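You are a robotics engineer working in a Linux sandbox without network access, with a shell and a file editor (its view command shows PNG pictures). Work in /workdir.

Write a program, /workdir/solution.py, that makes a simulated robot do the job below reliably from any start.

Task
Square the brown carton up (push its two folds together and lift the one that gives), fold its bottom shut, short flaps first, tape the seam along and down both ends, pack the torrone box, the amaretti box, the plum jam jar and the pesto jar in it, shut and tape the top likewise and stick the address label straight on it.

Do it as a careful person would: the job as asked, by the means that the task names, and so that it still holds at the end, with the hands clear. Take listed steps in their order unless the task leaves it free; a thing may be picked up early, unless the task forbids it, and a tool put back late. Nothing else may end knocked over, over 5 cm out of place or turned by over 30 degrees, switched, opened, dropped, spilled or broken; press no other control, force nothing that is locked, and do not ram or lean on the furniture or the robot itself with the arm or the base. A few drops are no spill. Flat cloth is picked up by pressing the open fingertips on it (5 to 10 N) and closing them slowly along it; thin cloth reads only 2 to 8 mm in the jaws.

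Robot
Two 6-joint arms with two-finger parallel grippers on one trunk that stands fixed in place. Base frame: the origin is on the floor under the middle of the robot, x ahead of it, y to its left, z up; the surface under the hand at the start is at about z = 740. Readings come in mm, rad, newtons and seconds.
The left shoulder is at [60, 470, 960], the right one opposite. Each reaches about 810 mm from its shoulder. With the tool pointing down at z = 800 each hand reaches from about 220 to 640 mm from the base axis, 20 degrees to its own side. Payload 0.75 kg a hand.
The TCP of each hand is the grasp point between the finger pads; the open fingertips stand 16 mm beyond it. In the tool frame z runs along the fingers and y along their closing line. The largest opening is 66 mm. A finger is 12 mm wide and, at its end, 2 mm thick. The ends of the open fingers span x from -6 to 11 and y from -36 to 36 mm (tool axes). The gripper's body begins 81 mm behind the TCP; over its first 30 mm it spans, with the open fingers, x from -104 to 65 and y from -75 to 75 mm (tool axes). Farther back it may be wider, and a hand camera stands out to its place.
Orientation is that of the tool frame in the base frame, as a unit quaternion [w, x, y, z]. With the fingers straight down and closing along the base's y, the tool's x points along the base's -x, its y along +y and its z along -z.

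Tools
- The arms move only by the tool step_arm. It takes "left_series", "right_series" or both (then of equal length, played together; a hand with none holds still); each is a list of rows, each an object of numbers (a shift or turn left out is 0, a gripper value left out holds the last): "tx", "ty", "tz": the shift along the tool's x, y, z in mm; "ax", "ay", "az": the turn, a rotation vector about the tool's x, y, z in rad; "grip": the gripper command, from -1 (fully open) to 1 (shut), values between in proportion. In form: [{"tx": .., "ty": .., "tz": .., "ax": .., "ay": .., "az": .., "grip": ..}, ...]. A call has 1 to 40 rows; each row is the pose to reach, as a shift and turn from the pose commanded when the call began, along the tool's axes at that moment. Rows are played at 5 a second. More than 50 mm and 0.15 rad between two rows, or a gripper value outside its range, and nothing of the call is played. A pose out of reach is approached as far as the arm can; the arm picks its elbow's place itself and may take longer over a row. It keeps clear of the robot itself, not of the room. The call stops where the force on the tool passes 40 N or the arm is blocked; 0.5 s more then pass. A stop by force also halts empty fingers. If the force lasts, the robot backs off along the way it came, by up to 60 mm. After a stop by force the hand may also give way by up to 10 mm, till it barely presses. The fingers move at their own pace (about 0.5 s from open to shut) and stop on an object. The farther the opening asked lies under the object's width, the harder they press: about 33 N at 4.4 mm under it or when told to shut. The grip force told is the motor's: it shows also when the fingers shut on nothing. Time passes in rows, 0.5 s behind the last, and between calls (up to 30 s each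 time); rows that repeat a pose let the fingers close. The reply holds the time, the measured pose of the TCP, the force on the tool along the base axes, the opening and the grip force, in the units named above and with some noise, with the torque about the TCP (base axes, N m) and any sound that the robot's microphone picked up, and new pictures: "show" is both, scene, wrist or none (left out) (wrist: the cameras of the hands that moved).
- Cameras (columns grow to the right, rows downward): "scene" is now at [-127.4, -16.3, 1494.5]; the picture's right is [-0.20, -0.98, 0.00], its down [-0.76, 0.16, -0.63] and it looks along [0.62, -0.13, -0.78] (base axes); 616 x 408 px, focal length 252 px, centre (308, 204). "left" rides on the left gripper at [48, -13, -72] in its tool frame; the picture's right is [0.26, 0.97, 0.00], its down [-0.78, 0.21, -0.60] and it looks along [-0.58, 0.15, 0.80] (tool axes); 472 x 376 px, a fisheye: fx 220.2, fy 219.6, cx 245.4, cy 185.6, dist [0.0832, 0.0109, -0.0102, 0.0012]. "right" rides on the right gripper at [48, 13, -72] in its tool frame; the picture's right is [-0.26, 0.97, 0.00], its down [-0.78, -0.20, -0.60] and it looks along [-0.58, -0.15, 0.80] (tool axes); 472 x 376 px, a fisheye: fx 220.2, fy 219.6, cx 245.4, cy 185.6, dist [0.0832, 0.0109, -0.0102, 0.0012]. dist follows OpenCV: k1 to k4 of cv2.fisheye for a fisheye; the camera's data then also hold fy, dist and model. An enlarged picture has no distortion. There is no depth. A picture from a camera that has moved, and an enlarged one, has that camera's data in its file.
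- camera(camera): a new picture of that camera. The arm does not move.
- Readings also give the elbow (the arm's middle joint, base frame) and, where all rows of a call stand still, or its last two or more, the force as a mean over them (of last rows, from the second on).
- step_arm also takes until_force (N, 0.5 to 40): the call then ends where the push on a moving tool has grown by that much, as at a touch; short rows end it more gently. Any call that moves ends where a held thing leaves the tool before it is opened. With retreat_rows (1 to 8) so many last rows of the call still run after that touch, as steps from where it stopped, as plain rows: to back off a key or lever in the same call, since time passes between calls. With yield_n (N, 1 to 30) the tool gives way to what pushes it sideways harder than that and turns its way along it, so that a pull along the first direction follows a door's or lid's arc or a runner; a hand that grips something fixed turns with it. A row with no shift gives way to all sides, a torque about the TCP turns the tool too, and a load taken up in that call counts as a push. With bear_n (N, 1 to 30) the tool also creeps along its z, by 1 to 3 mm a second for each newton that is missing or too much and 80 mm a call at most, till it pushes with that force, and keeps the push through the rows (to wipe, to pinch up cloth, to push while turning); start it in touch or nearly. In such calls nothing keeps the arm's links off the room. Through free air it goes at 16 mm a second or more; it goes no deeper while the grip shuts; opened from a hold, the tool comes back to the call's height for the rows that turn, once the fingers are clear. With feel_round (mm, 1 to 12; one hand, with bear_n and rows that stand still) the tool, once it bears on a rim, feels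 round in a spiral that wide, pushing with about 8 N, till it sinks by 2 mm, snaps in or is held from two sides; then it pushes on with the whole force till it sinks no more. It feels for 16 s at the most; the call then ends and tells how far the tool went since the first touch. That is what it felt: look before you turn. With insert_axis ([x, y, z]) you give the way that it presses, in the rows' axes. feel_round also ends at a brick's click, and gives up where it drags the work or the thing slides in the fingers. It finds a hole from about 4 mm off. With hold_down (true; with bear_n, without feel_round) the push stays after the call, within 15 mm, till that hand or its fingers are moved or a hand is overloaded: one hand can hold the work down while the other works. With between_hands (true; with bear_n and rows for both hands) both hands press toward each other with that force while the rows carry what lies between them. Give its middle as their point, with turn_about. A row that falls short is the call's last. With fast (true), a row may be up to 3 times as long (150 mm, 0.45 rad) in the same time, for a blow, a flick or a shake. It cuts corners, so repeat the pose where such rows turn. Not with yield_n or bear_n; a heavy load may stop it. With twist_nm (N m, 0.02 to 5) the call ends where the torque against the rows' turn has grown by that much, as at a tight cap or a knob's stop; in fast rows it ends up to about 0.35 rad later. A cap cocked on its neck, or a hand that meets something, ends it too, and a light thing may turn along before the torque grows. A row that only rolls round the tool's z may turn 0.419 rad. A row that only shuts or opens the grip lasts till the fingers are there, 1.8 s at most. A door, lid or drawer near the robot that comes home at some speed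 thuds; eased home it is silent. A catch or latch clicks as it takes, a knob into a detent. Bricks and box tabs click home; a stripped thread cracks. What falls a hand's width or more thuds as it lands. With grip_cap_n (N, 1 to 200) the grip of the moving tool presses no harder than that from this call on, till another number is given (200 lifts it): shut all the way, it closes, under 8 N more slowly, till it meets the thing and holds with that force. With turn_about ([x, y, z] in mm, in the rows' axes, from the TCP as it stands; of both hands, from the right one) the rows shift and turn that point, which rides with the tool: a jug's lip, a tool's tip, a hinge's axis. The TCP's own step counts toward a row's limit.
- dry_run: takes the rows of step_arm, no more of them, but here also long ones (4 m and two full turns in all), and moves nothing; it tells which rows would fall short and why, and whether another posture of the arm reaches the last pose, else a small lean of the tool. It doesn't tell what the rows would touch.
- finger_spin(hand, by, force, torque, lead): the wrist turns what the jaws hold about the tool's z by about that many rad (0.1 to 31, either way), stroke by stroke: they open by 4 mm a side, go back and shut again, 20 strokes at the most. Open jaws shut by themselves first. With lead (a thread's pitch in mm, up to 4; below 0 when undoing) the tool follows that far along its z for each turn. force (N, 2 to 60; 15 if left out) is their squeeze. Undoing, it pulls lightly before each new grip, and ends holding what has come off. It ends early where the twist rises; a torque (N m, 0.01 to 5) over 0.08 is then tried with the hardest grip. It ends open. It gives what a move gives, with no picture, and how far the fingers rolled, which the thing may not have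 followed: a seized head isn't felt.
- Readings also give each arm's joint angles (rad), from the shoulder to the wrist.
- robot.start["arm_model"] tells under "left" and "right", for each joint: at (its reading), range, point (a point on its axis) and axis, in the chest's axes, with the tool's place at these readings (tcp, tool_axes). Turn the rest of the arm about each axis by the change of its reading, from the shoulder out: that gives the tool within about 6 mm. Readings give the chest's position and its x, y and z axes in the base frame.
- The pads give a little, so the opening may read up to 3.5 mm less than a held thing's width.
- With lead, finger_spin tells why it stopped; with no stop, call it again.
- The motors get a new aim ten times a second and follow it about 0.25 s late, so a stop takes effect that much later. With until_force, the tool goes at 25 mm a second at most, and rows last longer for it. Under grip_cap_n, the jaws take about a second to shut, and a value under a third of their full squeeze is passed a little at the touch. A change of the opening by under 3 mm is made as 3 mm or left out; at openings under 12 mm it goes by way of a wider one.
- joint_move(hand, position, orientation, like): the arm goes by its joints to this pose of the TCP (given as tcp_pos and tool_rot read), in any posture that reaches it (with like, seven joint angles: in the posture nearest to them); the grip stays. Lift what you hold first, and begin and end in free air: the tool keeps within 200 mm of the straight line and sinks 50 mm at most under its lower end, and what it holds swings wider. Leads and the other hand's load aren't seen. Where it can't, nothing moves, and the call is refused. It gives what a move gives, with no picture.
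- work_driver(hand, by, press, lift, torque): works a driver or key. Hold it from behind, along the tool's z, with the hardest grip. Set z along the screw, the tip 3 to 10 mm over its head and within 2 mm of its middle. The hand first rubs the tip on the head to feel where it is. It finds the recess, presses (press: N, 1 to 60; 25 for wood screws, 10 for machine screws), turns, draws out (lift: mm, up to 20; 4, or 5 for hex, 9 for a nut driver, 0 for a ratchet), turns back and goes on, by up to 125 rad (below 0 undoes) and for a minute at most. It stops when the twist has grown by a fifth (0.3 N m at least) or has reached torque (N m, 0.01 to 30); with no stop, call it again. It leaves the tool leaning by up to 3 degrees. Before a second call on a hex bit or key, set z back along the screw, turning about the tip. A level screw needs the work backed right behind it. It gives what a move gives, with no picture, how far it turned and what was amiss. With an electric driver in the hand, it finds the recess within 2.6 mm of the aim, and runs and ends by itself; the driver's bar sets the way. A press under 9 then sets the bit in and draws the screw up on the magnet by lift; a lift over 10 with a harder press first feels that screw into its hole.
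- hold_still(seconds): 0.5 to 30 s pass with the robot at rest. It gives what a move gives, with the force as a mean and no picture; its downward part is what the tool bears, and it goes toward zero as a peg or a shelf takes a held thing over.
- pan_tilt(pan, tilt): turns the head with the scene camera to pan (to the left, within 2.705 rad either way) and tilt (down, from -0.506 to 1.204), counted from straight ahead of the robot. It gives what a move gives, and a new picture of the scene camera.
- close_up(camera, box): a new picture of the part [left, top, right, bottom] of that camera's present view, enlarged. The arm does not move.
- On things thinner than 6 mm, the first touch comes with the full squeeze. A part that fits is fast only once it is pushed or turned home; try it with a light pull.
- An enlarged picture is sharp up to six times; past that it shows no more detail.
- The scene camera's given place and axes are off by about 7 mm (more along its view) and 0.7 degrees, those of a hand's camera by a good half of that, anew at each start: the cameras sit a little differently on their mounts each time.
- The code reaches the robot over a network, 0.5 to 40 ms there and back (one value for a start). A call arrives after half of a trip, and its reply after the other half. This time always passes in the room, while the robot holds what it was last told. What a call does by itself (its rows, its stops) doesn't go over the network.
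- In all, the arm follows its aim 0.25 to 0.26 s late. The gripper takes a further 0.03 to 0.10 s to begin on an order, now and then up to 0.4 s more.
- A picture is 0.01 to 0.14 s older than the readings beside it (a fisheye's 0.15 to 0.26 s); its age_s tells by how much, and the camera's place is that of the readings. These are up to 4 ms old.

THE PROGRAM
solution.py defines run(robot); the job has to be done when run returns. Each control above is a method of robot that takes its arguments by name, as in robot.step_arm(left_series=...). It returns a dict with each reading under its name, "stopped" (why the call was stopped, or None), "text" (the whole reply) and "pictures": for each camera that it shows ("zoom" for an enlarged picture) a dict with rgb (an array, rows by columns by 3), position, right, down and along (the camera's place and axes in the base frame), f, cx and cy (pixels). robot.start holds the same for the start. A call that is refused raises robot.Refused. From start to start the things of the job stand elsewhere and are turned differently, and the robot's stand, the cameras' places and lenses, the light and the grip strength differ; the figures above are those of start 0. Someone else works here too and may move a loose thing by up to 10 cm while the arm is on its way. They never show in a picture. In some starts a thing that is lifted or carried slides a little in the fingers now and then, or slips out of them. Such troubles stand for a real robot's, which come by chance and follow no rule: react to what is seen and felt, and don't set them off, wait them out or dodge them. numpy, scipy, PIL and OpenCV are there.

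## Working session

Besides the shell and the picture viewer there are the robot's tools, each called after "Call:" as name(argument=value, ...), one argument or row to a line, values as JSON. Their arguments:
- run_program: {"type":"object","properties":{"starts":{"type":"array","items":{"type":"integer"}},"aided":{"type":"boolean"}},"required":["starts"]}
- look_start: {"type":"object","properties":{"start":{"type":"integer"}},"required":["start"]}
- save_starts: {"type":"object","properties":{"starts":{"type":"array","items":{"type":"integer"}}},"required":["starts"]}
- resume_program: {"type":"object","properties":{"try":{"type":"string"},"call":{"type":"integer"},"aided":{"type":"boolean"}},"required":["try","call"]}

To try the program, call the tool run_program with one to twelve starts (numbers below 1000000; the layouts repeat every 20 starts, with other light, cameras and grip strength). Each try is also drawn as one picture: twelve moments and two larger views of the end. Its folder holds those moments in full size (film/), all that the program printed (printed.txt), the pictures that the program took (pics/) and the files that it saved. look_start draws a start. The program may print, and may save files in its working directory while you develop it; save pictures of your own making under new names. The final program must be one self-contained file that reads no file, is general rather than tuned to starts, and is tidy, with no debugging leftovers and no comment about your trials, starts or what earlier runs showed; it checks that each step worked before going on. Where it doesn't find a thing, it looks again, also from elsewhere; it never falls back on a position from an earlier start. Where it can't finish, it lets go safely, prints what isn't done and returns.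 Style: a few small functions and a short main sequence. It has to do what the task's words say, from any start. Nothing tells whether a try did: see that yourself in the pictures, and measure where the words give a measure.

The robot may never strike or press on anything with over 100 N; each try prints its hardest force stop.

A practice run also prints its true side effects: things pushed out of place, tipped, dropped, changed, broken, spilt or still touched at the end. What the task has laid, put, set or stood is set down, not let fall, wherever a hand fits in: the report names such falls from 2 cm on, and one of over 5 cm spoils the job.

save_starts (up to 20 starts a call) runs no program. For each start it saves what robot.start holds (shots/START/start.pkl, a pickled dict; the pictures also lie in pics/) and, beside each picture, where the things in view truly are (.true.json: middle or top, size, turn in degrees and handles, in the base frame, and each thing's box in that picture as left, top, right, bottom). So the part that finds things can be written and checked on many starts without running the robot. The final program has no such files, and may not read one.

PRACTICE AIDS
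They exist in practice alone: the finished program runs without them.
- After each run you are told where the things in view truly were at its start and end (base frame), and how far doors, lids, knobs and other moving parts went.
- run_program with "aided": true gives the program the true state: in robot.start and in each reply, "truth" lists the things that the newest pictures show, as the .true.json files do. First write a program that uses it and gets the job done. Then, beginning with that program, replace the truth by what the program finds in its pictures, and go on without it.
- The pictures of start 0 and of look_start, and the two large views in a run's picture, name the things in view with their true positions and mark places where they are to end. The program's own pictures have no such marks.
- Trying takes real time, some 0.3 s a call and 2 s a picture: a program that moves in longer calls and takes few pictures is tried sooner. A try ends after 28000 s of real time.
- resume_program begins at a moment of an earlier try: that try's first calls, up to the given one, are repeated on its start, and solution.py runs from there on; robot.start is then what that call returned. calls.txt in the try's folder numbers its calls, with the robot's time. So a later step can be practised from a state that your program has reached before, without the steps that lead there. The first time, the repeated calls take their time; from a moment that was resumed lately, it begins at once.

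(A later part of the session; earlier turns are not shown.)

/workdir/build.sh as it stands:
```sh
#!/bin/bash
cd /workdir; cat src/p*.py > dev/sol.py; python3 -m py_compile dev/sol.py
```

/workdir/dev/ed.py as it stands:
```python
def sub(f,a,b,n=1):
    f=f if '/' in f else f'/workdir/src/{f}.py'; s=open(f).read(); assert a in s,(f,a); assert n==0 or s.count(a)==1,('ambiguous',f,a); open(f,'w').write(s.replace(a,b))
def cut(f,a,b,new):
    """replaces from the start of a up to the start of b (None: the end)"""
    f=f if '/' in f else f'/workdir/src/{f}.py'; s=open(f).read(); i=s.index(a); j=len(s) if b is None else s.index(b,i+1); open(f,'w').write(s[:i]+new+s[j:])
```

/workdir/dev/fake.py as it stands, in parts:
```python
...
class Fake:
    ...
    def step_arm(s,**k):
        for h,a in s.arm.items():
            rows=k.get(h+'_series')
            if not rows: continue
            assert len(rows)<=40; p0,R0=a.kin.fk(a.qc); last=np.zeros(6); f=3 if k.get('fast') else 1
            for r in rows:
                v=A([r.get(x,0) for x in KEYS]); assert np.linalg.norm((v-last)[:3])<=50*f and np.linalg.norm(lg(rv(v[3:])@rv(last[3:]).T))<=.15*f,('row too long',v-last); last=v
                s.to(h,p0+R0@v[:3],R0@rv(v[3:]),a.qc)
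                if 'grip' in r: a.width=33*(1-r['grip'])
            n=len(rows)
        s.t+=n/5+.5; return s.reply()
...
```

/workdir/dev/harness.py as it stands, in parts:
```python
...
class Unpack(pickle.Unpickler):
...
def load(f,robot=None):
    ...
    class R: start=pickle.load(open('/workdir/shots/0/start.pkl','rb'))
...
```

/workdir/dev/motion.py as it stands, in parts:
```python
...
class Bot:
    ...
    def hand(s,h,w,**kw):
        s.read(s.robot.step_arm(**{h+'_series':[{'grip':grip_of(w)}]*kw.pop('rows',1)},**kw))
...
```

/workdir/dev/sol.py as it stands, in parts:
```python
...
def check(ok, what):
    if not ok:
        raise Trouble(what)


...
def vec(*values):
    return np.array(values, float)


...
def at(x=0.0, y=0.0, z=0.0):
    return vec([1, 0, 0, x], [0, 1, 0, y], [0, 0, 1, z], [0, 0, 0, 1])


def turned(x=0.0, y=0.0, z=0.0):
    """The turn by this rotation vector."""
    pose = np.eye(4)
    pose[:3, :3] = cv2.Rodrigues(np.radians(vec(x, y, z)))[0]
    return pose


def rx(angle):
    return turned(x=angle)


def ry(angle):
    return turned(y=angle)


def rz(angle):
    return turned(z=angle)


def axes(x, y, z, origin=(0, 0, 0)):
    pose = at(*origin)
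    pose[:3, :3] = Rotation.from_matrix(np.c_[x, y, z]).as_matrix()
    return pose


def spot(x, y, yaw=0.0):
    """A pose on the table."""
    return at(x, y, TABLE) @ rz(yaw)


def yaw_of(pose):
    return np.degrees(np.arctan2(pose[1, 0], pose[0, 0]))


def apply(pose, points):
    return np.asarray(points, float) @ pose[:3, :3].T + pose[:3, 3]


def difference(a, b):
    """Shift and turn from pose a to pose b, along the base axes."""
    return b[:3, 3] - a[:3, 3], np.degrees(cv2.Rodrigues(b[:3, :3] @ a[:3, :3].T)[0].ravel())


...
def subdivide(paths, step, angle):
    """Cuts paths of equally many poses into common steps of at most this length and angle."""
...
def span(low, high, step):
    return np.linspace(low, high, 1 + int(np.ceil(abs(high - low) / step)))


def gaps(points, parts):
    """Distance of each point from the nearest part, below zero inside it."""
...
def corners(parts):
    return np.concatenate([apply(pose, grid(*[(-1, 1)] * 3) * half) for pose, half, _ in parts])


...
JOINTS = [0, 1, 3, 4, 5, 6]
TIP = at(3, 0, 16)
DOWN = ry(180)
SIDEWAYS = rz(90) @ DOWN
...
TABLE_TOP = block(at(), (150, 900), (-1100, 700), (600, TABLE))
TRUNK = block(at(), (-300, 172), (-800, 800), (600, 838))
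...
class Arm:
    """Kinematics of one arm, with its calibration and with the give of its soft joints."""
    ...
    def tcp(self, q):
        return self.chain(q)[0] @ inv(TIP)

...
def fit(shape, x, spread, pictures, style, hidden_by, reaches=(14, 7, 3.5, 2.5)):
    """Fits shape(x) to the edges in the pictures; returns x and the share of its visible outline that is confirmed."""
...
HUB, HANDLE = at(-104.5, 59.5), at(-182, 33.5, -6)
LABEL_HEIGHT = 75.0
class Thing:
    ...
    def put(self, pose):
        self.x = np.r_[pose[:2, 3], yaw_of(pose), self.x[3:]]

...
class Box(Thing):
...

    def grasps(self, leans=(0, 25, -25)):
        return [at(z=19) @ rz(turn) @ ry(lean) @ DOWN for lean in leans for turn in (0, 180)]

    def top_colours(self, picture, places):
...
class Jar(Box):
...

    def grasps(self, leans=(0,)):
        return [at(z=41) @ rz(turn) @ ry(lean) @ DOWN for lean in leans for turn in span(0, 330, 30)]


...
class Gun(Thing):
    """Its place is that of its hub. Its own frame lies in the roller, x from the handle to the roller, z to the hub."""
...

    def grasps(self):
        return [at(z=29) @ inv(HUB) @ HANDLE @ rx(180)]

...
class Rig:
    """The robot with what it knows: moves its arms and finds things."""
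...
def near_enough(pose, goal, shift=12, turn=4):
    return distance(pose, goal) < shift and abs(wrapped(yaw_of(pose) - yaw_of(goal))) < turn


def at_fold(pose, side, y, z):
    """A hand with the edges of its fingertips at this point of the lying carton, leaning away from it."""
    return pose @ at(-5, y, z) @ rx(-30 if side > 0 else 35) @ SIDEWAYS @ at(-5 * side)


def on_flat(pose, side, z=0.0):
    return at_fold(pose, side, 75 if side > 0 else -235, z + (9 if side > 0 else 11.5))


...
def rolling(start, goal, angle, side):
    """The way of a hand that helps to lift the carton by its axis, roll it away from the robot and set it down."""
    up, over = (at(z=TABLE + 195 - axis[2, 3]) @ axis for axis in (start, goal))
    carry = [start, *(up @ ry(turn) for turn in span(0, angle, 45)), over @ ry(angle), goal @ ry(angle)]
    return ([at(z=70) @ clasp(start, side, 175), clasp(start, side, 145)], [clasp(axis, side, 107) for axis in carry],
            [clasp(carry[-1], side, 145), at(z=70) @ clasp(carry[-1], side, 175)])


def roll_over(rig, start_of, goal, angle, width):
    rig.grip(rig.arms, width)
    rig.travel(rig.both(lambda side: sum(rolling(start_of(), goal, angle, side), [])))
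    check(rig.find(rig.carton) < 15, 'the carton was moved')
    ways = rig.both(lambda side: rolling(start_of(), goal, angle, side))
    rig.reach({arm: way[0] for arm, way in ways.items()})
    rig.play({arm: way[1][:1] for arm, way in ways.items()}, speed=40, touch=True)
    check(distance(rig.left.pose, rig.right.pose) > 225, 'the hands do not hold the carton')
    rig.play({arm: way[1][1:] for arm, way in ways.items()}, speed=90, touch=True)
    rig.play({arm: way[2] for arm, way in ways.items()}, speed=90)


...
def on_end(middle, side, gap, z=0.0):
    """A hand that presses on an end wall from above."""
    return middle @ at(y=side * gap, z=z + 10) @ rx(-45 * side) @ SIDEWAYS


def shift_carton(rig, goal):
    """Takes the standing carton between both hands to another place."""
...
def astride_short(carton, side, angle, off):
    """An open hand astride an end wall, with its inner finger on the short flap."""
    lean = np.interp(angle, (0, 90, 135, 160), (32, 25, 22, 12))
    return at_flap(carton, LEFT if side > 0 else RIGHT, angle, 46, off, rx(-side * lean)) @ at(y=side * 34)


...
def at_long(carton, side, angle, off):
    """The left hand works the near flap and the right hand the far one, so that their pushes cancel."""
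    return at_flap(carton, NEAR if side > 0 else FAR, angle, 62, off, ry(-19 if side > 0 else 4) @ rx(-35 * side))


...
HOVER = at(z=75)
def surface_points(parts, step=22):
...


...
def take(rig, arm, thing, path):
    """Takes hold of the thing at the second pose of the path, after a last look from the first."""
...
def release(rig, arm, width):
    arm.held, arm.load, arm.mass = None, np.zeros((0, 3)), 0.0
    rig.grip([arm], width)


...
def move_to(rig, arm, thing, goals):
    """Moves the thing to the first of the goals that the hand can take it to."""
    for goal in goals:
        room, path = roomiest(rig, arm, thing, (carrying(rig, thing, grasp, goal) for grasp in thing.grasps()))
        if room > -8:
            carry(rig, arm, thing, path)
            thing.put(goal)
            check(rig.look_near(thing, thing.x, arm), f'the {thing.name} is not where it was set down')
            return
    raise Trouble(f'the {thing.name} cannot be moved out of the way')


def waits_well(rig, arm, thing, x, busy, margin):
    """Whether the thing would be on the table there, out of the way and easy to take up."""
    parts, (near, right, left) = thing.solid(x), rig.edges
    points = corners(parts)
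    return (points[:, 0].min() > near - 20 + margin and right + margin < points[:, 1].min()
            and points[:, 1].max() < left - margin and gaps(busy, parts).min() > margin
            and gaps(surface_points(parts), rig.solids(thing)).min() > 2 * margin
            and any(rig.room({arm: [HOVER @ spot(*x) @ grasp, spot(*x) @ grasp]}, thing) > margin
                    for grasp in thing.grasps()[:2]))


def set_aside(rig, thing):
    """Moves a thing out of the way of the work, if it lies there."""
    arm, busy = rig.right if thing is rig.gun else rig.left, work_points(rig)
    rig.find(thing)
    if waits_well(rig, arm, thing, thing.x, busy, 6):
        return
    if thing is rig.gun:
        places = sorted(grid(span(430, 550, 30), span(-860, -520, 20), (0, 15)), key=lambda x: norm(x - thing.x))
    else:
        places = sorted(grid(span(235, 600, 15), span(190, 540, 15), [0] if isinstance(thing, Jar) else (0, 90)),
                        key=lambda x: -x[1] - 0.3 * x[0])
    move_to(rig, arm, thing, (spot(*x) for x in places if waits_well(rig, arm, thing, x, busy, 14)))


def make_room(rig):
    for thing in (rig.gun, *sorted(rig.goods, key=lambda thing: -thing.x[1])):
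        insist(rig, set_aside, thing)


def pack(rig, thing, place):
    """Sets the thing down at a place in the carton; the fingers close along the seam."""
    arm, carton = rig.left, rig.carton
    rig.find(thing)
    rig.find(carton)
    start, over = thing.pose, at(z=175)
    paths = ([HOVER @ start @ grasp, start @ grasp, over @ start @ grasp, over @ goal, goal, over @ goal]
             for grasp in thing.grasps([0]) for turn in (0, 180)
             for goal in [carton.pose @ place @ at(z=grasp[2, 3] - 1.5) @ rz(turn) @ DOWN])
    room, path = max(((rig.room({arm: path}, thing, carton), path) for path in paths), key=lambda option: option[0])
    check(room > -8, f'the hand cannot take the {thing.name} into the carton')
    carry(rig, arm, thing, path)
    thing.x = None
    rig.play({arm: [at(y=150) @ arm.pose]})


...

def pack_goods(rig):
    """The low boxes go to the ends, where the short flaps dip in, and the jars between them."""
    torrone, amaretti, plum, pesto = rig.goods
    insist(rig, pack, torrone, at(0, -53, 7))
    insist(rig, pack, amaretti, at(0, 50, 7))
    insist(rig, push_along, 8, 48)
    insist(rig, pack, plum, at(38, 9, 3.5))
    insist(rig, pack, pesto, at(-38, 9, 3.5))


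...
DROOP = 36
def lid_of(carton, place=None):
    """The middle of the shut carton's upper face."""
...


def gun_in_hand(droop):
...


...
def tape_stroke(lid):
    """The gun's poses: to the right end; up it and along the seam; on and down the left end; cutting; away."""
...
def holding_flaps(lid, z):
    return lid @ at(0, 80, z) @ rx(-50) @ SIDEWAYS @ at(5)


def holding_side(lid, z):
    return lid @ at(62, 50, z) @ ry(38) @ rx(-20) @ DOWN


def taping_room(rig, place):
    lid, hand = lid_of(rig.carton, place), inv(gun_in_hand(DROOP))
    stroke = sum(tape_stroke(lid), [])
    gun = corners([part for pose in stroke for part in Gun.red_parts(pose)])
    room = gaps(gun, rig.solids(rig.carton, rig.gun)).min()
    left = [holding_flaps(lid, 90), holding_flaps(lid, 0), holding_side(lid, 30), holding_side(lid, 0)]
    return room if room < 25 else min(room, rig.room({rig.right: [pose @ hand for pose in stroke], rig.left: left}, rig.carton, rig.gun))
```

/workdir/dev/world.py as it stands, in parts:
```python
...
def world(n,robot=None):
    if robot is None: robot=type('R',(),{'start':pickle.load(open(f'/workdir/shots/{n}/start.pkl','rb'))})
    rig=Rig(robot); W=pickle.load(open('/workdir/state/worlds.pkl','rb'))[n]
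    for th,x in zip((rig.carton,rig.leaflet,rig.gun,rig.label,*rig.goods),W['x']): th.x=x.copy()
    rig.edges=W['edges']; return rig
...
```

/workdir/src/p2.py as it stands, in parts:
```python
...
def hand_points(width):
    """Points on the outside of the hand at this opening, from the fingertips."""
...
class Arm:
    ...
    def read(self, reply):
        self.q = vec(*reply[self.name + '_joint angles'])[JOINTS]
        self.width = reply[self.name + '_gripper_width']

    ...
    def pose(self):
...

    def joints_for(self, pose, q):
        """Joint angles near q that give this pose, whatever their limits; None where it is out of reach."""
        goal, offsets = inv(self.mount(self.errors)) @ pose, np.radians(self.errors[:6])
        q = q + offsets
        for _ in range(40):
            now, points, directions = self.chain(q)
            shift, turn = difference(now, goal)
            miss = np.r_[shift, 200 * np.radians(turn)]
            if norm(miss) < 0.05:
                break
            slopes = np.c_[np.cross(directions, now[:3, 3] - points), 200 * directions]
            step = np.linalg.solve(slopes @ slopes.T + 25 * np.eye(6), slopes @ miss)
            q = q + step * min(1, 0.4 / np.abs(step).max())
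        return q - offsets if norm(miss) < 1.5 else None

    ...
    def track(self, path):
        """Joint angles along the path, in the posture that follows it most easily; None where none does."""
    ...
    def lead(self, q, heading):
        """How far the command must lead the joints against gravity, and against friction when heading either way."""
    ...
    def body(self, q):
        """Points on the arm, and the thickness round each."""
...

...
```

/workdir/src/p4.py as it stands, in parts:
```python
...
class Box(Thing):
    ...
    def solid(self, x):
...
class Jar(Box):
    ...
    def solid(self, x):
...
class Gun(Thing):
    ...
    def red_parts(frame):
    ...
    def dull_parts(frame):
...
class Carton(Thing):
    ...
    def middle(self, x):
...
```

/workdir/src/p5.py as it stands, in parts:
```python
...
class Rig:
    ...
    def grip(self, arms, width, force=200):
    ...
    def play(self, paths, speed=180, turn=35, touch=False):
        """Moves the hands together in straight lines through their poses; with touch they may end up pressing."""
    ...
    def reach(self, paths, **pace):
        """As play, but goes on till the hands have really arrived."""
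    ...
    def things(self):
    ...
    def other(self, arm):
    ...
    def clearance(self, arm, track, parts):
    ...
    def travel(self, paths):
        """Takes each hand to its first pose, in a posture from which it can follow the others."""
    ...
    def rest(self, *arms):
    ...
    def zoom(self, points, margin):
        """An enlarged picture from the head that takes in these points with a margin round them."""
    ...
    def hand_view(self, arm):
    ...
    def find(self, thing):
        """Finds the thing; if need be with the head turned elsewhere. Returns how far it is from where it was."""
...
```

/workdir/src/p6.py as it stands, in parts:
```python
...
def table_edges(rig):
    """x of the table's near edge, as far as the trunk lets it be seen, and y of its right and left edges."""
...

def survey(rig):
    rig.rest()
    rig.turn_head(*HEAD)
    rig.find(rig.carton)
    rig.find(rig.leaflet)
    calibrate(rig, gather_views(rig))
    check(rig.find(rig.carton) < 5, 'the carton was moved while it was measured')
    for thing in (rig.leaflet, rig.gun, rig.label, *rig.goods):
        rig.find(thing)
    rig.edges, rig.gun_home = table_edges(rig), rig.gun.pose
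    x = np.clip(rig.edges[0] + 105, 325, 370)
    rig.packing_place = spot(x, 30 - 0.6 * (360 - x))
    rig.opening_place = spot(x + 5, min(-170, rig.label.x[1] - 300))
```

```bash
cd /workdir && cat > dev/scan.py <<'E'
from world import *
rig=world(6); c=rig.carton; hand=inv(gun_in_hand(DROOP)); leaf=rig.leaflet.solid(rig.leaflet.x); leaf11=rig.leaflet.solid(vec(593,-343,-2))
def slack(arm,path):
    t=arm.track(path)
    return -1 if t is None else min(arm.slack(t).min(),np.abs(t[:,4]).min()*3)
X=float(sys.argv[1])
for phi in (0,15,30,45,60):
    row=[]
    for y in (-300,-260,-220,-180,-140,-100,-60):
        s=''
        for st in ('inverted','upright'):
            c.stance=st; c.x=vec(X,y,phi,90,90,90,90,90); lid=lid_of(c); stroke=sum(tape_stroke(lid),[])
            a=slack(rig.right,[p@hand for p in stroke]); b=slack(rig.left,[holding_flaps(lid,90),holding_flaps(lid,0),holding_side(lid,30),holding_side(lid,0)])
            s+=('R' if a>.1 else 'r' if a>0 else '.')+('L' if b>.1 else 'l' if b>0 else '.')
            g=surface_points([p for q in stroke for p in Gun.red_parts(q)],40)
        s+=' %3d'%min(gaps(g,leaf).min(),gaps(g,leaf11).min())
        c.stance='inverted'; c.x=vec(X,y,phi,90,0,0,0,0)
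        ok=lambda f:all(slack(a,f(a.side))>0 for a in rig.arms)
        s+=' '+'.S'[ok(lambda sd:[astride_short(c,sd,a,3) for a in (0,90,166)])]+'.G'[ok(lambda sd:[at_long(c,sd,a,3) for a in (0,50,100)])]+'.E'[ok(lambda sd:[on_end(c.middle(c.x),sd,g,z) for g,z in ((175,60),(108,-80))])]
        s+='.T'[ok(lambda sd:sum(rolling(spot(335,-220)@at(z=110),c.pose@at(27,0,134),90,sd),[]))]+'.U'[ok(lambda sd:sum(rolling(c.pose@at(z=110),spot(330,10)@at(z=82),180,sd),[]))]
        row.append(s)
    print(f'x{X:.0f} phi{phi:3d} |',' | '.join(row),flush=True)
E
cd dev; (python3 scan.py 325 > /tmp/s1 & python3 scan.py 385 > /tmp/s2; wait); echo "              y=-300           -260             -220             -180             -140             -100             -60"; cat /tmp/s1 /tmp/s2
```

```text
              y=-300           -260             -220             -180             -140             -100             -60
x325 phi  0 | R.R. 255 ..E.. | .... 248 ..E.U | .... 235 S.ETU | .... 226 SGETU | .... 210 SGETU | .... 201 SGETU | .... 199 SGETU
x325 phi 15 | R.R. 186 ..E.. | R.R. 178 ..E.. | R.R. 175 S.E.. | .... 162 S.E.. | .... 143 SGETU | .L.L 133 SGETU | .L.L 124 SGETU
x325 phi 30 | R.R. 110 ..E.. | R.R.  97 ..E.. | R.R.  85 S.E.. | R.R.  75 S.E.. | R.RL  75 S.E.. | ....  57 SGE.. | ....  45 SGE..
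x325 phi 45 | R.R.  24 ..E.. | R.R.   7 ..E.. | R.R.  -3 S.E.. | R.R.  -2 S.E.. | R.RL  -1 S.E.. | R.RL -13 S.E.. | R.R. -30 S.E..
x325 phi 60 | .... -48 ..... | .... -46 ..... | .... -45 ..E.. | .... -44 S.E.. | R... -48 S.E.. | R..L -49 S.E.. | R... -49 S....
x385 phi  0 | R.R. 201 ..... | .... 196 ..E.. | .... 178 ..ETU | .... 168 SGETU | .... 160 SGETU | .... 147 SGETU | .... 145 SGETU
x385 phi 15 | R.R. 134 ..E.. | R.R. 124 ..E.. | R.R. 122 S.E.. | .... 114 S.E.. | ....  95 SGE.U | ....  80 SGETU | ...l  71 SGETU
x385 phi 30 | R.R.  58 ..E.. | R.R.  47 ..E.. | R.R.  34 S.E.. | R.R.  21 S.E.. | R.Rl  22 S.E.. | ....  11 SG... | .l.L  -3 S.E..
x385 phi 45 | .... -15 ..... | R... -28 ..E.. | R.r. -42 ..E.. | R.r. -44 S.E.. | R.R. -45 S.E.. | R.Rl -48 S.E.. | R.R. -49 S.E..
x385 phi 60 | .... -48 ..... | .... -49 ..... | .... -49 ..... | .... -49 S.... | .... -49 ..... | ...L -49 ..... | ...L -49 .....
```

```bash
cd /workdir/dev && cat > scan2.py <<'E'
from world import *
rig=world(6); c=rig.carton; hand=inv(gun_in_hand(DROOP)); L,R=rig.left,rig.right; L.width=0; R.width=22
def slack(t): return -1 if t is None else min(L.slack(t).min(),np.abs(t[:,4]).min()*3)
c.stance='upright'; c.x=vec(345,-160,25,90,90,90,90,90); lid=lid_of(c); legs=tape_stroke(lid); stroke=subdivide([[legs[1][-1],*sum(legs[2:],[])]],25,8)[0]
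parts=[p for q in stroke for p in Gun.red_parts(q)+Gun.dull_parts(q)]
tr=R.track([p@hand for p in sum(legs,[])]); print(tr[[0,len(tr)//2,-1]].round(1).tolist())
for q in tr[len(tr)//2::2]: R.q=q; parts+=R.parts()
out=[]
for u,a,b,roll in product((20,60,95),(10,20,30,40),(30,45,60),(0,90,180,270)):
    H=lambda lid,z:lid@at(64,u,z)@ry(a)@rx(-b)@rz(roll)@DOWN
    t=L.track([H(lid,30),H(lid,-10)])
    if slack(t)<.1: continue
    cl=rig.clearance(L,t[-1:],parts); low=apply(inv(lid)@H(lid,0),hand_points(0)); low=low[(abs(low[:,0])<83)&(abs(low[:,1])<120)&(low[:,2]<20)]
    w=apply(H(lid,0),(0,0,-216))-L.points[1]
    out.append((round(cl),u,a,b,roll,round(norm(w)),round(low[:,2].min()),t[-1].round(1).tolist()))
for o in sorted(out,reverse=True)[:14]: print(o)
for b in (50,60,65):
    H=lid@at(0,80,0)@rx(-b)@SIDEWAYS; print(b,norm(apply(H,(0,0,-216))-L.points[1]),norm(apply(at(z=90)@H,(0,0,-216))-L.points[1]),norm(apply(at(z=170)@H,(0,0,-216))-L.points[1]))
E
python3 scan2.py
```

```text
[[-0.5, 0.3, 2.0, 1.4, 1.3, -1.2], [1.0, -0.2, 2.1, -0.9, 0.6, 1.2], [1.5, 0.5, 1.0, -1.0, 1.5, 0.9]]
(32, 60, 40, 30, 0, 553, -4, [0.8, 0.9, 1.0, 0.9, 1.0, 1.0])
(32, 20, 40, 30, 0, 591, -4, [0.8, 1.1, 0.6, 0.9, 1.1, 1.2])
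(31, 95, 40, 30, 0, 520, -4, [0.8, 0.8, 1.3, 1.0, 1.0, 0.9])
(21, 95, 40, 30, 270, 520, -3, [0.8, 0.8, 1.3, 1.0, 1.0, -0.7])
(21, 60, 40, 30, 270, 553, -3, [0.8, 0.9, 1.0, 0.9, 1.0, -0.6])
(20, 95, 40, 45, 0, 470, -4, [0.8, 0.7, 1.6, 1.4, 0.7, 0.4])
(20, 60, 40, 45, 0, 503, -4, [0.8, 0.8, 1.4, 1.3, 0.7, 0.6])
(20, 20, 40, 45, 0, 541, -4, [0.8, 0.9, 1.1, 1.2, 0.8, 0.8])
(19, 95, 40, 30, 90, 520, -3, [0.8, 0.8, 1.3, 1.0, 1.0, 2.4])
(19, 60, 40, 30, 90, 553, -3, [0.8, 0.9, 1.1, 0.9, 1.0, 2.6])
(19, 20, 40, 30, 90, 591, -3, [0.8, 1.1, 0.7, 0.9, 1.1, 2.7])
(17, 95, 30, 30, 0, 514, -3, [0.8, 0.7, 1.3, 0.8, 0.9, 0.9])
(17, 60, 30, 30, 0, 547, -3, [0.9, 0.9, 1.1, 0.8, 0.9, 1.0])
(17, 20, 30, 30, 0, 585, -3, [0.9, 1.0, 0.7, 0.7, 1.0, 1.2])
50 447.06209321096645 462.6036072608854 490.07023704929304
60 424.2183411437496 434.22022173403525 458.0165946368698
65 415.7465918724663 422.40102588659687 443.824643069544
```

```bash
cd /workdir && python3 - <<'E'
import sys; sys.path[:0]=['dev']
from ed import *
sub('p9',"lid @ at(62, 50, z) @ ry(38) @ rx(-20) @ DOWN","lid @ at(64, 85, z) @ ry(38) @ rx(-34) @ DOWN")
s=open('dev/scan.py').read()
s=s.replace("(0,15,30,45,60)","(15,20,25,30,35)").replace("(-300,-260,-220,-180,-140,-100,-60)","(-260,-235,-210,-185,-160,-135)")
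s=s[:s.index("        c.stance='inverted'; c.x=vec(X,y,phi,90,0")]+s[s.index("        row.append(s)"):]
open('dev/scan3.py','w').write(s)
E
./build.sh; cd dev; (python3 scan3.py 330 > /tmp/s1 & python3 scan3.py 380 > /tmp/s2; wait); echo "              y=-260     -235       -210       -185       -160       -135"; cat /tmp/s1 /tmp/s2
```

```text
              y=-260     -235       -210       -185       -160       -135
x330 phi 15 | R.R. 173 | R.R. 172 | RLrL 170 | .L.L 162 | .L.L 148 | .L.L 137
x330 phi 20 | R.R. 148 | R.R. 145 | R.Rl 141 | RlrL 137 | .l.L 125 | .L.L 114
x330 phi 25 | R.R. 121 | R.R. 115 | R.R. 110 | R.R. 104 | R.rl 100 | ....  91
x330 phi 30 | R.R.  92 | R.R.  85 | R.R.  77 | R.R.  71 | R.Rl  71 | R.r.  69
x330 phi 35 | R.R.  63 | R.R.  53 | R.R.  43 | R.RL  42 | R.RL  43 | R.R.  43
x380 phi 15 | R.R. 129 | R.R. 127 | R.r. 126 | ...l 120 | .L.L 111 | .L.L  96
x380 phi 20 | R.R. 104 | R.R. 100 | R.Rl  97 | RLrL  93 | .L.L  89 | .L.L  73
x380 phi 25 | R.R.  78 | R.R.  72 | R.R.  67 | R.R.  62 | R.rl  56 | .l.L  50
x380 phi 30 | R.R.  51 | R.R.  43 | R.R.  35 | R.R.  27 | R.RL  26 | R.rL  27
x380 phi 35 | R.R.  21 | R.R.  13 | R.R.   8 | R.R.  -1 | R.RL   0 | R.R.   0
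```

```bash
cd /workdir/dev && cat > scan4.py <<'E'
from world import *
rig=world(6); c=rig.carton; L=rig.left
for X,y,phi in ((330,-210,25),(380,-210,25),(330,-170,30)):
  for st in ('inverted','upright'):
    c.stance=st; c.x=vec(X,y,phi,90,90,90,90,90); lid=lid_of(c)
    for nm,f in (('flaps50',holding_flaps),('f38',lambda lid,z:lid@at(0,80,z)@rx(-38)@SIDEWAYS),('f28',lambda lid,z:lid@at(0,80,z)@rx(-28)@SIDEWAYS),('side',holding_side)):
        t=L.track([f(lid,80 if nm!='side' else 30),f(lid,-15)]); print(X,y,phi,st[:3],nm,None if t is None else (t[0].round(1).tolist(),t[-1].round(1).tolist()))
E
python3 scan4.py
```

```text
330 -210 25 inv flaps50 ([1.2, 0.5, 1.2, -0.1, 0.6, -3.0], [1.2, 0.6, 1.4, -0.2, 0.3, -2.9])
330 -210 25 inv f38 None
330 -210 25 inv f28 None
330 -210 25 inv side ([0.9, 0.7, 1.0, 0.8, 1.0, 1.2], [0.9, 0.8, 1.1, 0.9, 1.0, 1.1])
330 -210 25 upr flaps50 ([1.2, 0.6, 1.4, -0.2, 0.3, -2.9], [1.2, 0.7, 1.5, -0.6, 0.1, -2.5])
330 -210 25 upr f38 ([1.2, 0.6, 1.2, -0.1, 0.7, -3.0], [1.2, 0.7, 1.3, -0.1, 0.5, -3.0])
330 -210 25 upr f28 None
330 -210 25 upr side ([0.9, 0.8, 1.1, 0.9, 0.9, 1.1], [0.9, 0.9, 1.1, 1.0, 0.9, 1.0])
380 -210 25 inv flaps50 None
380 -210 25 inv f38 None
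380 -210 25 inv f28 None
380 -210 25 inv side ([0.8, 0.9, 0.6, 0.8, 1.2, 1.3], [0.8, 0.9, 0.8, 0.8, 1.1, 1.2])
380 -210 25 upr flaps50 None
380 -210 25 upr f38 None
380 -210 25 upr f28 None
380 -210 25 upr side ([0.8, 1.0, 0.8, 0.9, 1.1, 1.1], [0.8, 1.0, 0.8, 0.9, 1.0, 1.1])
330 -170 30 inv flaps50 ([1.2, 0.4, 1.4, -0.3, 0.5, -2.7], [1.2, 0.5, 1.6, -0.6, 0.3, -2.4])
330 -170 30 inv f38 ([1.2, 0.4, 1.2, -0.1, 0.8, -2.9], [1.2, 0.5, 1.4, -0.2, 0.6, -2.8])
330 -170 30 inv f28 ([1.2, 0.6, 0.9, -0.1, 1.2, -3.0], [1.2, 0.6, 1.2, -0.1, 0.9, -2.9])
330 -170 30 inv side ([0.9, 0.5, 1.3, 0.9, 0.9, 1.2], [0.9, 0.6, 1.4, 1.0, 0.8, 1.0])
330 -170 30 upr flaps50 ([1.2, 0.4, 1.6, 2.6, -0.3, 0.6], [1.2, 0.6, 1.6, 1.7, -0.1, 1.6])
330 -170 30 upr f38 ([1.2, 0.5, 1.4, -0.2, 0.6, -2.8], [1.2, 0.6, 1.5, -0.3, 0.4, -2.7])
330 -170 30 upr f28 ([1.2, 0.6, 1.2, -0.1, 0.9, -2.9], [1.2, 0.7, 1.3, -0.1, 0.7, -2.9])
330 -170 30 upr side ([0.9, 0.6, 1.4, 1.0, 0.8, 0.9], [0.9, 0.7, 1.4, 1.1, 0.7, 0.8])
```

```bash
cd /workdir && python3 - <<'E'
import sys; sys.path[:0]=['dev']
from ed import *
sub('p9',"lid @ at(0, 80, z) @ rx(-50) @ SIDEWAYS @ at(5)","lid @ at(0, 80, z) @ rx(-38) @ rz(-90) @ DOWN")
sub('p7',"rx(-45 * side) @ SIDEWAYS","rx(-40 * side) @ rz(-90 * side) @ DOWN")
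s=open('dev/scan3.py').read()
s=s.replace("b=slack(rig.left,[holding_flaps(lid,90),holding_flaps(lid,0),holding_side(lid,30),holding_side(lid,0)])","b=min(slack(rig.left,[holding_flaps(lid,80),holding_flaps(lid,-15)]),slack(rig.left,[holding_side(lid,30),holding_side(lid,-15)]),*(slack(a,[on_end(c.middle(c.x),a.side,175,60),on_end(c.middle(c.x),a.side,108)]) for a in rig.arms))")
open('dev/scan3.py','w').write(s)
E
./build.sh; cd dev; (python3 scan3.py 330 > /tmp/s1 & python3 scan3.py 380 > /tmp/s2; wait); echo "              y=-260     -235       -210       -185       -160       -135"; cat /tmp/s1 /tmp/s2
```

```text
              y=-260     -235       -210       -185       -160       -135
x330 phi 15 | R.R. 173 | R.R. 172 | RLrL 170 | .L.L 162 | .L.L 148 | .L.L 137
x330 phi 20 | R.R. 148 | RLRL 145 | RLRL 141 | RLrL 137 | .L.L 125 | .L.L 114
x330 phi 25 | R.RL 121 | RLRL 115 | RLRL 110 | RLRL 104 | RLrL 100 | .L.L  91
x330 phi 30 | R.RL  92 | RLRL  85 | RLRL  77 | RLRL  71 | RLRL  71 | RLrL  69
x330 phi 35 | R.RL  63 | RLRL  53 | RLRL  43 | RLRL  42 | RLRL  43 | RLRL  43
x380 phi 15 | R.R. 129 | R.R. 127 | R.r. 126 | .... 120 | .L.L 111 | .L.L  96
x380 phi 20 | R.R. 104 | R.R. 100 | R.Rl  97 | RLrL  93 | .L.L  89 | .L.L  73
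x380 phi 25 | R.R.  78 | R.Rl  72 | RLRL  67 | RLRL  62 | RLrL  56 | .L.L  50
x380 phi 30 | R.Rl  51 | R.RL  43 | RLRL  35 | RLRL  27 | RLRL  26 | RLrL  27
x380 phi 35 | R.R.  21 | R.RL  13 | RLRL   8 | RLRL  -1 | RLRL   0 | RLRL   0
```

```bash
cd /workdir && python3 - <<'E'
import sys; sys.path[:0]=['dev']
from ed import *
cut('p9',"def taping_room",None,'''def gun_rise(rig, place, angles):
    """The way of the hand while the gun at this place tips over its nose."""
    frame, nose = rig.gun.frame(np.r_[place[:2, 3], yaw_of(place)]), at(10, 0, -29)
    return [at(*(frame @ nose @ ry(angle) @ inv(nose) @ HANDLE)[:3, 3]) @ rz(yaw_of(place)) @ rx(180) for angle in angles]


def load_gun(rig, in_hand):
    rig.gun.in_hand, rig.right.mass = in_hand, rig.gun.mass
    rig.right.load = surface_points(Gun.red_parts(in_hand) + Gun.dull_parts(in_hand), 55)


def take_gun(rig):
    """Lifts the gun by its handle, and lets it hang till the fingers hold it."""
    arm, gun = rig.right, rig.gun
    rig.find(gun)
    rise = gun_rise(rig, gun.pose, span(0, 50, 10))
    take(rig, arm, gun, [HOVER @ rise[0], *rise])
    rig.play({arm: gun_rise(rig, gun.pose, span(10, 50, 10))}, speed=60, touch=True)
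    rig.play({arm: [at(z=70) @ arm.aim]}, speed=60)
    load_gun(rig, gun_in_hand(DROOP))


def measure_gun(rig):
    """Finds how the gun sits in the hand."""
    arm, gun, before = rig.right, rig.gun, rig.gun.in_hand

    def in_hand(x):
        return before @ HANDLE @ at(*x[:3]) @ turned(*x[3:]) @ inv(HANDLE)

    check(arm.width > gun.thickness - 6, 'the tape gun slipped out')
    frame = arm.pose @ before
    pictures = [rig.hand_view(arm), rig.zoom(corners(Gun.red_parts(frame)), 40)]
    x, share = fit(lambda x: Gun.red_parts(arm.pose @ in_hand(x)), np.zeros(6), vec(4, 1, 4, 0.5, 5, 1), pictures,
                   gun.style, arm.parts()[:-3] + Gun.dull_parts(frame), (20, 12, 6, 3, 2))
    check(share > 0.3, 'the tape gun is not as it should be in the hand')
    load_gun(rig, in_hand(x))


def lay_gun_down(rig):
    arm, gun = rig.right, rig.gun
    way = gun_rise(rig, gun.pose, span(50, 0, 10))
    rig.travel({arm: [at(z=60) @ way[0], *way]})
    rig.reach({arm: way[:1]}, speed=100)
    rig.play({arm: [*way[1:], at(z=-2) @ way[-1]]}, speed=50, touch=True)
    release(rig, arm, gun.opening)
    rig.play({arm: [HOVER @ way[-1]]}, speed=110)
    rig.rest(arm)


def tape_seam(rig):
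    """Runs the gun up the right end, along the seam and down the left end, while the left hand holds the carton."""
    carton, left, right = rig.carton, rig.left, rig.right

    def stroke():
        return [[pose @ inv(rig.gun.in_hand) for pose in leg] for leg in tape_stroke(lid_of(carton))]

    shift_carton(rig, rig.taping_place)
    take_gun(rig)
    rig.travel({right: sum(stroke(), [])})
    measure_gun(rig)
    rig.grip([left], 66)
    rig.travel({left: [holding_flaps(lid_of(carton), z) for z in (95, -16)]})
    check(rig.find(carton) < 15, 'the carton was moved')
    rig.reach({left: [holding_flaps(lid_of(carton), 70)]})
    rig.play({left: [holding_flaps(lid_of(carton), -16)]}, speed=50, touch=True)
    carton.x[4:] = 90
    rig.find(carton)
    check(min(carton.x[4:]) > 82, 'the flaps are not shut')
    lid, (come, first, second, cut, leave) = lid_of(carton), stroke()
    rig.reach({right: come})
    rig.play({right: first}, speed=30, turn=20, touch=True)
    rig.play({left: [holding_flaps(lid, 35)]})
    rig.grip([left], 0)
    rig.reach({left: [holding_side(lid, 25)]})
    rig.play({left: [holding_side(lid, -12)]}, speed=50, touch=True)
    rig.play({right: second + cut}, speed=30, turn=20, touch=True)
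    rig.play({right: leave}, speed=90)
    rig.play({left: [holding_side(lid, 25), at(40, 120, 90) @ holding_side(lid, 25)]})
    rig.rest(left)
    lay_gun_down(rig)


def pinching(pose, pitch):
    """A hand that points along the pose's x axis, this much downward, with one finger above the other."""
    return pose @ ry(pitch) @ axes((0, -1, 0), (0, 0, -1), (1, 0, 0))


def take_label(rig):
    arm, label = rig.left, rig.label

    def way(*points):
        return [pinching(label.pose @ at(x - 41, 0, LABEL_HEIGHT + z), 12) for x, z in points]

    rig.find(label)
    rig.grip([arm], 24)
    rig.travel({arm: way((-55, 110), (-50, 0), (0, 0), (0, 25), (-30, 160))})
    check(rig.find(label) < 15, 'the label was moved')
    rig.reach({arm: way((-45, 0))})
    rig.reach({arm: way((0, 0))}, speed=50)
    rig.grip([arm], 0)
    rig.play({arm: way((0, 25), (-30, 160))}, speed=60)


def stick_label(rig):
    """Lays the label on a long flap from its free end on, and presses it down."""
    carton, left, right = rig.carton, rig.left, rig.right

    def laying(*points):
        return [pinching(lid_of(carton) @ at(42, y, z) @ rz(-90), pitch) for y, z, pitch in points]

    def pressing(y, z):
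        return lid_of(carton) @ at(42, y, z) @ rx(15) @ SIDEWAYS

    take_label(rig)
    rig.grip([right], 36)
    rig.travel({left: laying((25, 110, 20), (41, 5, 28), (120, 80, 28)),
                right: [pressing(-150, 110), pressing(-45, -6), pressing(45, -6)]})
    rig.find(carton)
    rig.reach({left: laying((25, 75, 20))})
    rig.reach({left: laying((30, 45, 24))}, speed=30)
    rig.reach({left: laying((41, 6, 28))}, speed=30)
    rig.reach({right: [pressing(-40, 20)]})
    rig.play({right: [pressing(-40, -7)]}, speed=40, touch=True)
    rig.grip([left], 10)
    rig.play({left: laying((41, 9, 28), (85, 12, 28))}, speed=30)
    rig.play({left: laying((160, 80, 28))})
    for y in (-18, 4, 26, 48):
        rig.play({right: [at(z=17) @ right.aim, pressing(y, 10), pressing(y, -7)]}, speed=50, touch=True)
    rig.play({right: [pressing(48, 40), pressing(-100, 120)]})
    rig.rest()


def put_gun_back(rig):
    gun, home = rig.gun, rig.gun_home
    if gaps(surface_points(gun.solid(np.r_[home[:2, 3], yaw_of(home)])), rig.carton.solid(rig.carton.x)).min() < 40:
        shift_carton(rig, rig.packing_place)
    rig.find(gun)
    if not near_enough(gun.pose, home, 20, 10):
        move_to(rig, rig.right, gun, (home @ rz(turn) for turn in (0, 8, -8)))
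    check(near_enough(gun.pose, home, 25, 15), 'the tape gun is not back in its place')
    rig.rest()


# ---------------------------------------------------------------------------------------------------------- the job

def back_off(rig):
    for arm in rig.arms:
        rig.play({arm: [at(z=40) @ arm.pose @ at(z=-40)]})
    rig.rest()


def insist(rig, step, *arguments):
    for _ in range(3):
        try:
            return step(rig, *arguments)
        except Trouble:
            back_off(rig)
    return step(rig, *arguments)


def job(rig):
    """The steps in their order. In the carton the low boxes go to the ends, where the short flaps dip in."""
    torrone, amaretti, plum, pesto = rig.goods
    return [('survey the table', survey),
            *((f'make room from the {thing.name}', set_aside, thing) for thing in (rig.gun, *rig.goods)),
            ('slide the flat carton clear', slide_flat),
            ('square the carton up', square_up),
            ('stand it on its head', stand_on_head),
            ('fold the short bottom flaps', fold_short_flaps),
            ('fold the long bottom flaps', fold_long_flaps),
            ('tape the bottom', tape_seam),
            ('turn the carton upright', turn_upright),
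            ('spread the top flaps', spread_flaps),
            ('pack the torrone box', pack, torrone, at(0, -53, 7)),
            ('pack the amaretti box', pack, amaretti, at(0, 50, 7)),
            ('push it to the end', push_along, 8, 48),
            ('pack the plum jam jar', pack, plum, at(38, 9, 3.5)),
            ('pack the pesto jar', pack, pesto, at(-38, 9, 3.5)),
            ('fold the short top flaps', fold_short_flaps),
            ('fold the long top flaps', fold_long_flaps),
            ('tape the top', tape_seam),
            ('stick the label on', stick_label),
            ('put the tape gun back', put_gun_back)]


def run(robot):
    rig = Rig(robot)
    steps = job(rig)
    for done, (_, step, *arguments) in enumerate(steps):
        try:
            insist(rig, step, *arguments)
        except Trouble as trouble:
            print(f'Stopped, as {trouble}. Not done: ' + '; '.join(name for name, *_ in steps[done:]) + '.')
            return
    print('The carton is packed, taped and labelled.')
''')
cut('p8',"def make_room","def pack(","")
cut('p8',"def pack_goods",None,"")
cut('p6',"    rig.edges, rig.gun_home",None,'''    rig.edges, rig.gun_home = table_edges(rig), rig.gun.pose
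    choose_places(rig)


''')
sub('p6',"def survey(rig):",'''def choose_places(rig):
    """Where to open, pack and tape the carton: on the table, near the robot and within reach of both arms."""
    x = np.clip(rig.edges[0] + 105, 325, 370)
    rig.opening_place = spot(x + 5, min(-170, rig.label.x[1] - 280))
    rig.packing_place = spot(x, 30 - 0.6 * (360 - x))
    rig.taping_place = spot(x + 10, -198, 27)


def survey(rig):''')
E
./build.sh; cat > dev/kin.py <<'E'
"""python3 dev/kin.py LAYOUT.. : plays the job on a purely kinematic robot, and tells clearances and failures"""
from world import *
class Fake:
    class Refused(Exception): pass
    def __init__(s,n):
        s.start=pickle.load(open(f'/workdir/shots/{n}/start.pkl','rb')); s.arm={h:Arm(h,s.start) for h in('left','right')}; s.t=0; s.n=0; s.near={}
    def reply(s):
        r={'stopped':None,'time':s.t}; s.n+=1
        for h,a in s.arm.items(): r.update({h+'_joint angles':np.insert(a.q,2,0),h+'_gripper_width':a.width})
        return r
    def watch(s,h):
        rig=s.rig; a=getattr(rig,h); a.q=s.arm[h].q; a.width=s.arm[h].width; P,t=a.body(a.q); o=rig.other(a); o.q=s.arm[o.name].q
        for name,parts in [('trunk',[TRUNK]),('table',[TABLE_TOP]),('arm',o.parts())]+[(th.name[:6],th.solid(th.x)) for th in rig.things() if th is not rig.carton]:
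            k=h[0]+':'+name; s.near[k]=min(s.near.get(k,1e9),(gaps(P,parts)-t).min())
    def step_arm(s,**k):
        for h,a in s.arm.items():
            rows=k.get(h+'_series')
            if not rows: continue
            assert len(rows)<=40; base=a.tcp(a.command); last=np.zeros(6); n=len(rows); a.mass,a.load=getattr(s.rig,h).mass,getattr(s.rig,h).load
            for i,r in enumerate(rows):
                v=vec(*[r.get(x,0) for x in('tx','ty','tz','ax','ay','az')]); assert norm((v-last)[:3])<=50 and norm(difference(turned(*np.degrees(v[3:])),turned(*np.degrees(last[3:])))[1])<=8.59,('row too long',v-last); last=v
                if 'grip' in r: a.width=33*(1-r['grip']); a.width=s.grab(h) if a.width<1 else a.width; continue
                q=a.joints_for(base@at(*v[:3])@turned(*np.degrees(v[3:]))@TIP,a.command); assert q is not None,'out of reach'
                d=np.clip((q-a.command)/.004,-1,1); a.command=q; a.q=q-a.lead(q,d*.8)
                if i%3==0 or i==n-1: s.watch(h)
        s.t+=n/5+.7; return s.reply()
    def grab(s,h):
        p=s.arm[h].pose[:3,3]
        for th in (s.rig.gun,*s.rig.goods):
            if th.x is not None and gaps(p[None],th.solid(th.x))[0]<0: return th.thickness-1
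        return 0
    def joint_move(s,hand,position,orientation,like):
        a=s.arm[hand]; a.command=vec(*like)[JOINTS]; a.q=a.command-a.lead(a.command,0); s.t+=2.5; s.watch(hand); return s.reply()
    def hold_still(s,seconds): s.t+=seconds; return s.reply()
Rig.find=lambda s,t:0; Rig.look_near=lambda *a:True; sol.measure_gun=lambda rig:0
for name in ('check_tape','check_label','check_packed'): setattr(sol,name,lambda *a:0)
def lenient(ok,what):
    if not any(w in what for w in('give','do not hold')): check(ok,what)
sol.check=lenient
for n in map(int,sys.argv[1:]):
    F=Fake(n); rig=F.rig=world(n,F); rig.gun_home=rig.gun.pose; choose_places(rig); rig.rest(); t0=time.time(); out=[]
    for k,(name,step,*a) in enumerate(job(rig)[1:],1):
        F.near={}; t=F.t
        try: step(rig,*a)
        except (Trouble,AssertionError) as e: out.append(f'FAIL {k} {name}: {e} @'+' '.join(f'{f.name}:{f.lineno}' for f in traceback.extract_tb(e.__traceback__)[1:-1])); break
        own=a[0].name[:6] if a and isinstance(a[0],Thing) else 'tape g' if 'tape' in name else 'label' if 'label' in name else ''
        low=' '.join(f'{c}={v:.0f}' for c,v in F.near.items() if v<(-6 if 'table' in c else 10) and c[2:]!=own)
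        if low: out.append(f'[{k} {low}]')
        if k==5: out.append(str([th.x[:3].round().astype(int).tolist() for th in (rig.gun,*rig.goods)]).replace(' ',''))
    print(n,f'sim {F.t:.0f}s {F.n} calls cpu {time.time()-t0:.0f}s',' '.join(out),flush=True)
E
cd dev; (python3 kin.py 1 2 3 6 9 > /tmp/s1 2>&1 & python3 kin.py 11 12 16 18 19 > /tmp/s2 2>&1; wait); cat /tmp/s1 /tmp/s2 | cut -c1-500
```

```text
1 sim 220s 128 calls cpu 2s [2 l:table=-8] [[550,-540,15],[600,496,0],[487,275,-6],[469,496,0],[381,496,0]] FAIL 10 fold the long bottom flaps: the right arm cannot reach its work @fold_long_flaps:1214 bend:1195 travel:838 lenient:38
2 sim 121s 95 calls cpu 2s [2 l:table=-8 l:amaret=9 l:first =8] [3 l:table=-6 l:label=0] [4 l:table=-6 l:second=9] [[490,-560,15],[600,394,0],[439,394,0],[600,307,0],[250,394,0]] FAIL 6 slide the flat carton clear: the left arm cannot reach its work @slide_flat:1045 travel:838 lenient:38
3 sim 118s 92 calls cpu 1s [3 l:label=0] [4 l:table=-7] [[520,-600,15],[600,409,0],[439,394,0],[600,321,0],[250,394,0]] FAIL 6 slide the flat carton clear: the left arm cannot reach its work @slide_flat:1045 travel:838 lenient:38
6 sim 340s 187 calls cpu 3s [2 l:table=-7 l:second=4] [5 l:table=-7] [[490,-540,15],[600,452,0],[439,452,0],[323,452,0],[600,365,0]] FAIL 11 tape the bottom: ('row too long', array([-33.8,  -1. , -38.5,   0. ,  -0. ,   0. ])) @tape_seam:1478 play:748 call:729
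9 sim 344s 191 calls cpu 3s [1 r:table=-7] [3 l:table=-6] [5 l:table=-6] [[490,-540,15],[600,496,0],[439,496,0],[323,496,0],[600,409,0]] [6 l:table=-6] FAIL 11 tape the bottom: ('row too long', array([-33.8,  -1. , -38.5,   0. ,  -0. ,   0. ])) @tape_seam:1478 play:748 call:729
11 sim 117s 92 calls cpu 1s [2 l:table=-6] [4 l:trunk=9] [[490,-600,15],[600,336,0],[439,336,0],[600,248,0],[250,336,0]] FAIL 6 slide the flat carton clear: the left arm cannot reach its work @slide_flat:1045 travel:838 lenient:38
12 sim 244s 147 calls cpu 2s [1 r:table=-7] [2 l:table=-7] [4 l:table=-6] [[520,-580,15],[600,452,0],[439,438,0],[600,365,0],[279,438,0]] [6 l:table=-9] FAIL 10 fold the long bottom flaps: the right arm cannot reach its work @fold_long_flaps:1214 bend:1195 travel:838 lenient:38
16 sim 339s 189 calls cpu 3s [2 l:table=-7 l:second=4] [3 l:table=-7] [4 l:table=-7] [[460,-620,15],[600,409,0],[439,409,0],[600,321,0],[250,409,0]] FAIL 11 tape the bottom: ('row too long', array([-33.8,  -1. , -38.5,   0. ,  -0. ,   0. ])) @tape_seam:1478 play:748 call:729
18 sim 5s 2 calls cpu 2s FAIL 1 make room from the tape gun: the tape gun cannot be moved out of the way @set_aside:1339
19 sim 115s 90 calls cpu 1s [3 l:label=-0] [4 l:table=-6] [[460,-580,15],[600,467,0],[439,452,0],[600,380,0],[323,452,0]] FAIL 6 slide the flat carton clear: the left arm cannot reach its work @slide_flat:1045 travel:838 lenient:38
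```

```bash
cd /workdir && sed -n '1478p' dev/sol.py && python3 - <<'E'
import sys; sys.path[:0]=['dev']
from ed import *
sub('p7','''    return at_fold(pose, side, 75 if side > 0 else -235, z + (9 if side > 0 else 11.5))''','''    """A hand on the flat carton, near one of its folds."""
    return pose @ at(0, -80 + 165 * side, z + (6.5 if side > 0 else 8.5)) @ rx(-30 * side) @ rz(-90 * side) @ DOWN''')
sub('p4','''    def grasps(self, leans=(0, 25, -25)):
        return [at(z=19) @ rz(turn) @ ry(lean) @ DOWN for lean in leans for turn in (0, 180)]
''','''    def grasps(self, for_work):
        leans = [0] if for_work else [0, 25, -25]
        return [at(z=19) @ rz(turn) @ ry(lean) @ DOWN for lean in leans for turn in (0, 180)]
''')
sub('p4','''    def grasps(self, leans=(0,)):
        return [at(z=41) @ rz(turn) @ ry(lean) @ DOWN for lean in leans for turn in span(0, 330, 30)]''','''    def grasps(self, for_work):
        return [at(z=41) @ rz(turn) @ DOWN for turn in span(0, 330, 30)]''')
sub('p4','''    def grasps(self):
        return [at(z=29) @ inv(HUB) @ HANDLE @ rx(180)]''','''    def grasps(self, for_work):
        return [at(z=29) @ inv(HUB) @ HANDLE @ turn for turn in ([rx(180)] if for_work else [DOWN, rx(180)])]''')
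sub('p8',"for grasp in thing.grasps()))","for grasp in thing.grasps(False)))")
sub('p8',"for grasp in thing.grasps()[:2]))","for grasp in thing.grasps(True)))")
sub('p8',"thing.grasps([0])","thing.grasps(True)")
sub('p8',"span(235, 600, 15), span(190, 540, 15)","span(250, 580, 15), span(190, 460, 15)")
sub('p8',"points[:, 1].max() < left - margin","points[:, 1].max() < left - 1.5 * margin")
E
./build.sh; cd dev; python3 - <<'E'
from world import *
rig=world(1); choose_places(rig); c=rig.carton; c.stance='inverted'; c.x=vec(0,0,0,89,0,94,0,94); c.put(rig.packing_place); R=rig.right; print(c.x)
for X in (325,357,370):
  c.x[:2]=X,30-.6*(360-X)
  for nm,p in [('hov',at(y=-70,z=75)@at_long(c,-1,-5,19)),('hov2',at(z=55)@at_long(c,-1,-5,19)),('first',at_long(c,-1,-5,19)),('last',at(z=45)@at_long(c,-1,27,15)),('out',at(y=-130,z=80)@at_long(c,-1,27,15))]:
    print(X,nm,round(norm(apply(p,(0,0,-216))-R.points[1])),end='; ')
  c.stance='upright'; print('splay',[round(norm(apply(p,(0,0,-216))-R.points[1])) for p in (at(z=55)@at_long(c,-1,5,-19),at_long(c,-1,-60,-5),at_long(c,-1,-112,-5),at(z=55)@at_long(c,-1,-63,19))]); c.stance='inverted'
E
```

```text
    rig.play({left: [holding_flaps(lid, 35)]})
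[357.   28.2   0.   89.    0.   94.    0.   94. ]
325 hov 557; 325 hov2 587; 325 first 564; 325 last 556; 325 out 503; splay [521, 552, 550, 590]
357 hov 590; 357 hov2 620; 357 first 598; 357 last 589; 357 out 534; splay [555, 588, 587, 626]
370 hov 603; 370 hov2 633; 370 first 612; 370 last 602; 370 out 547; splay [569, 603, 602, 641]
```

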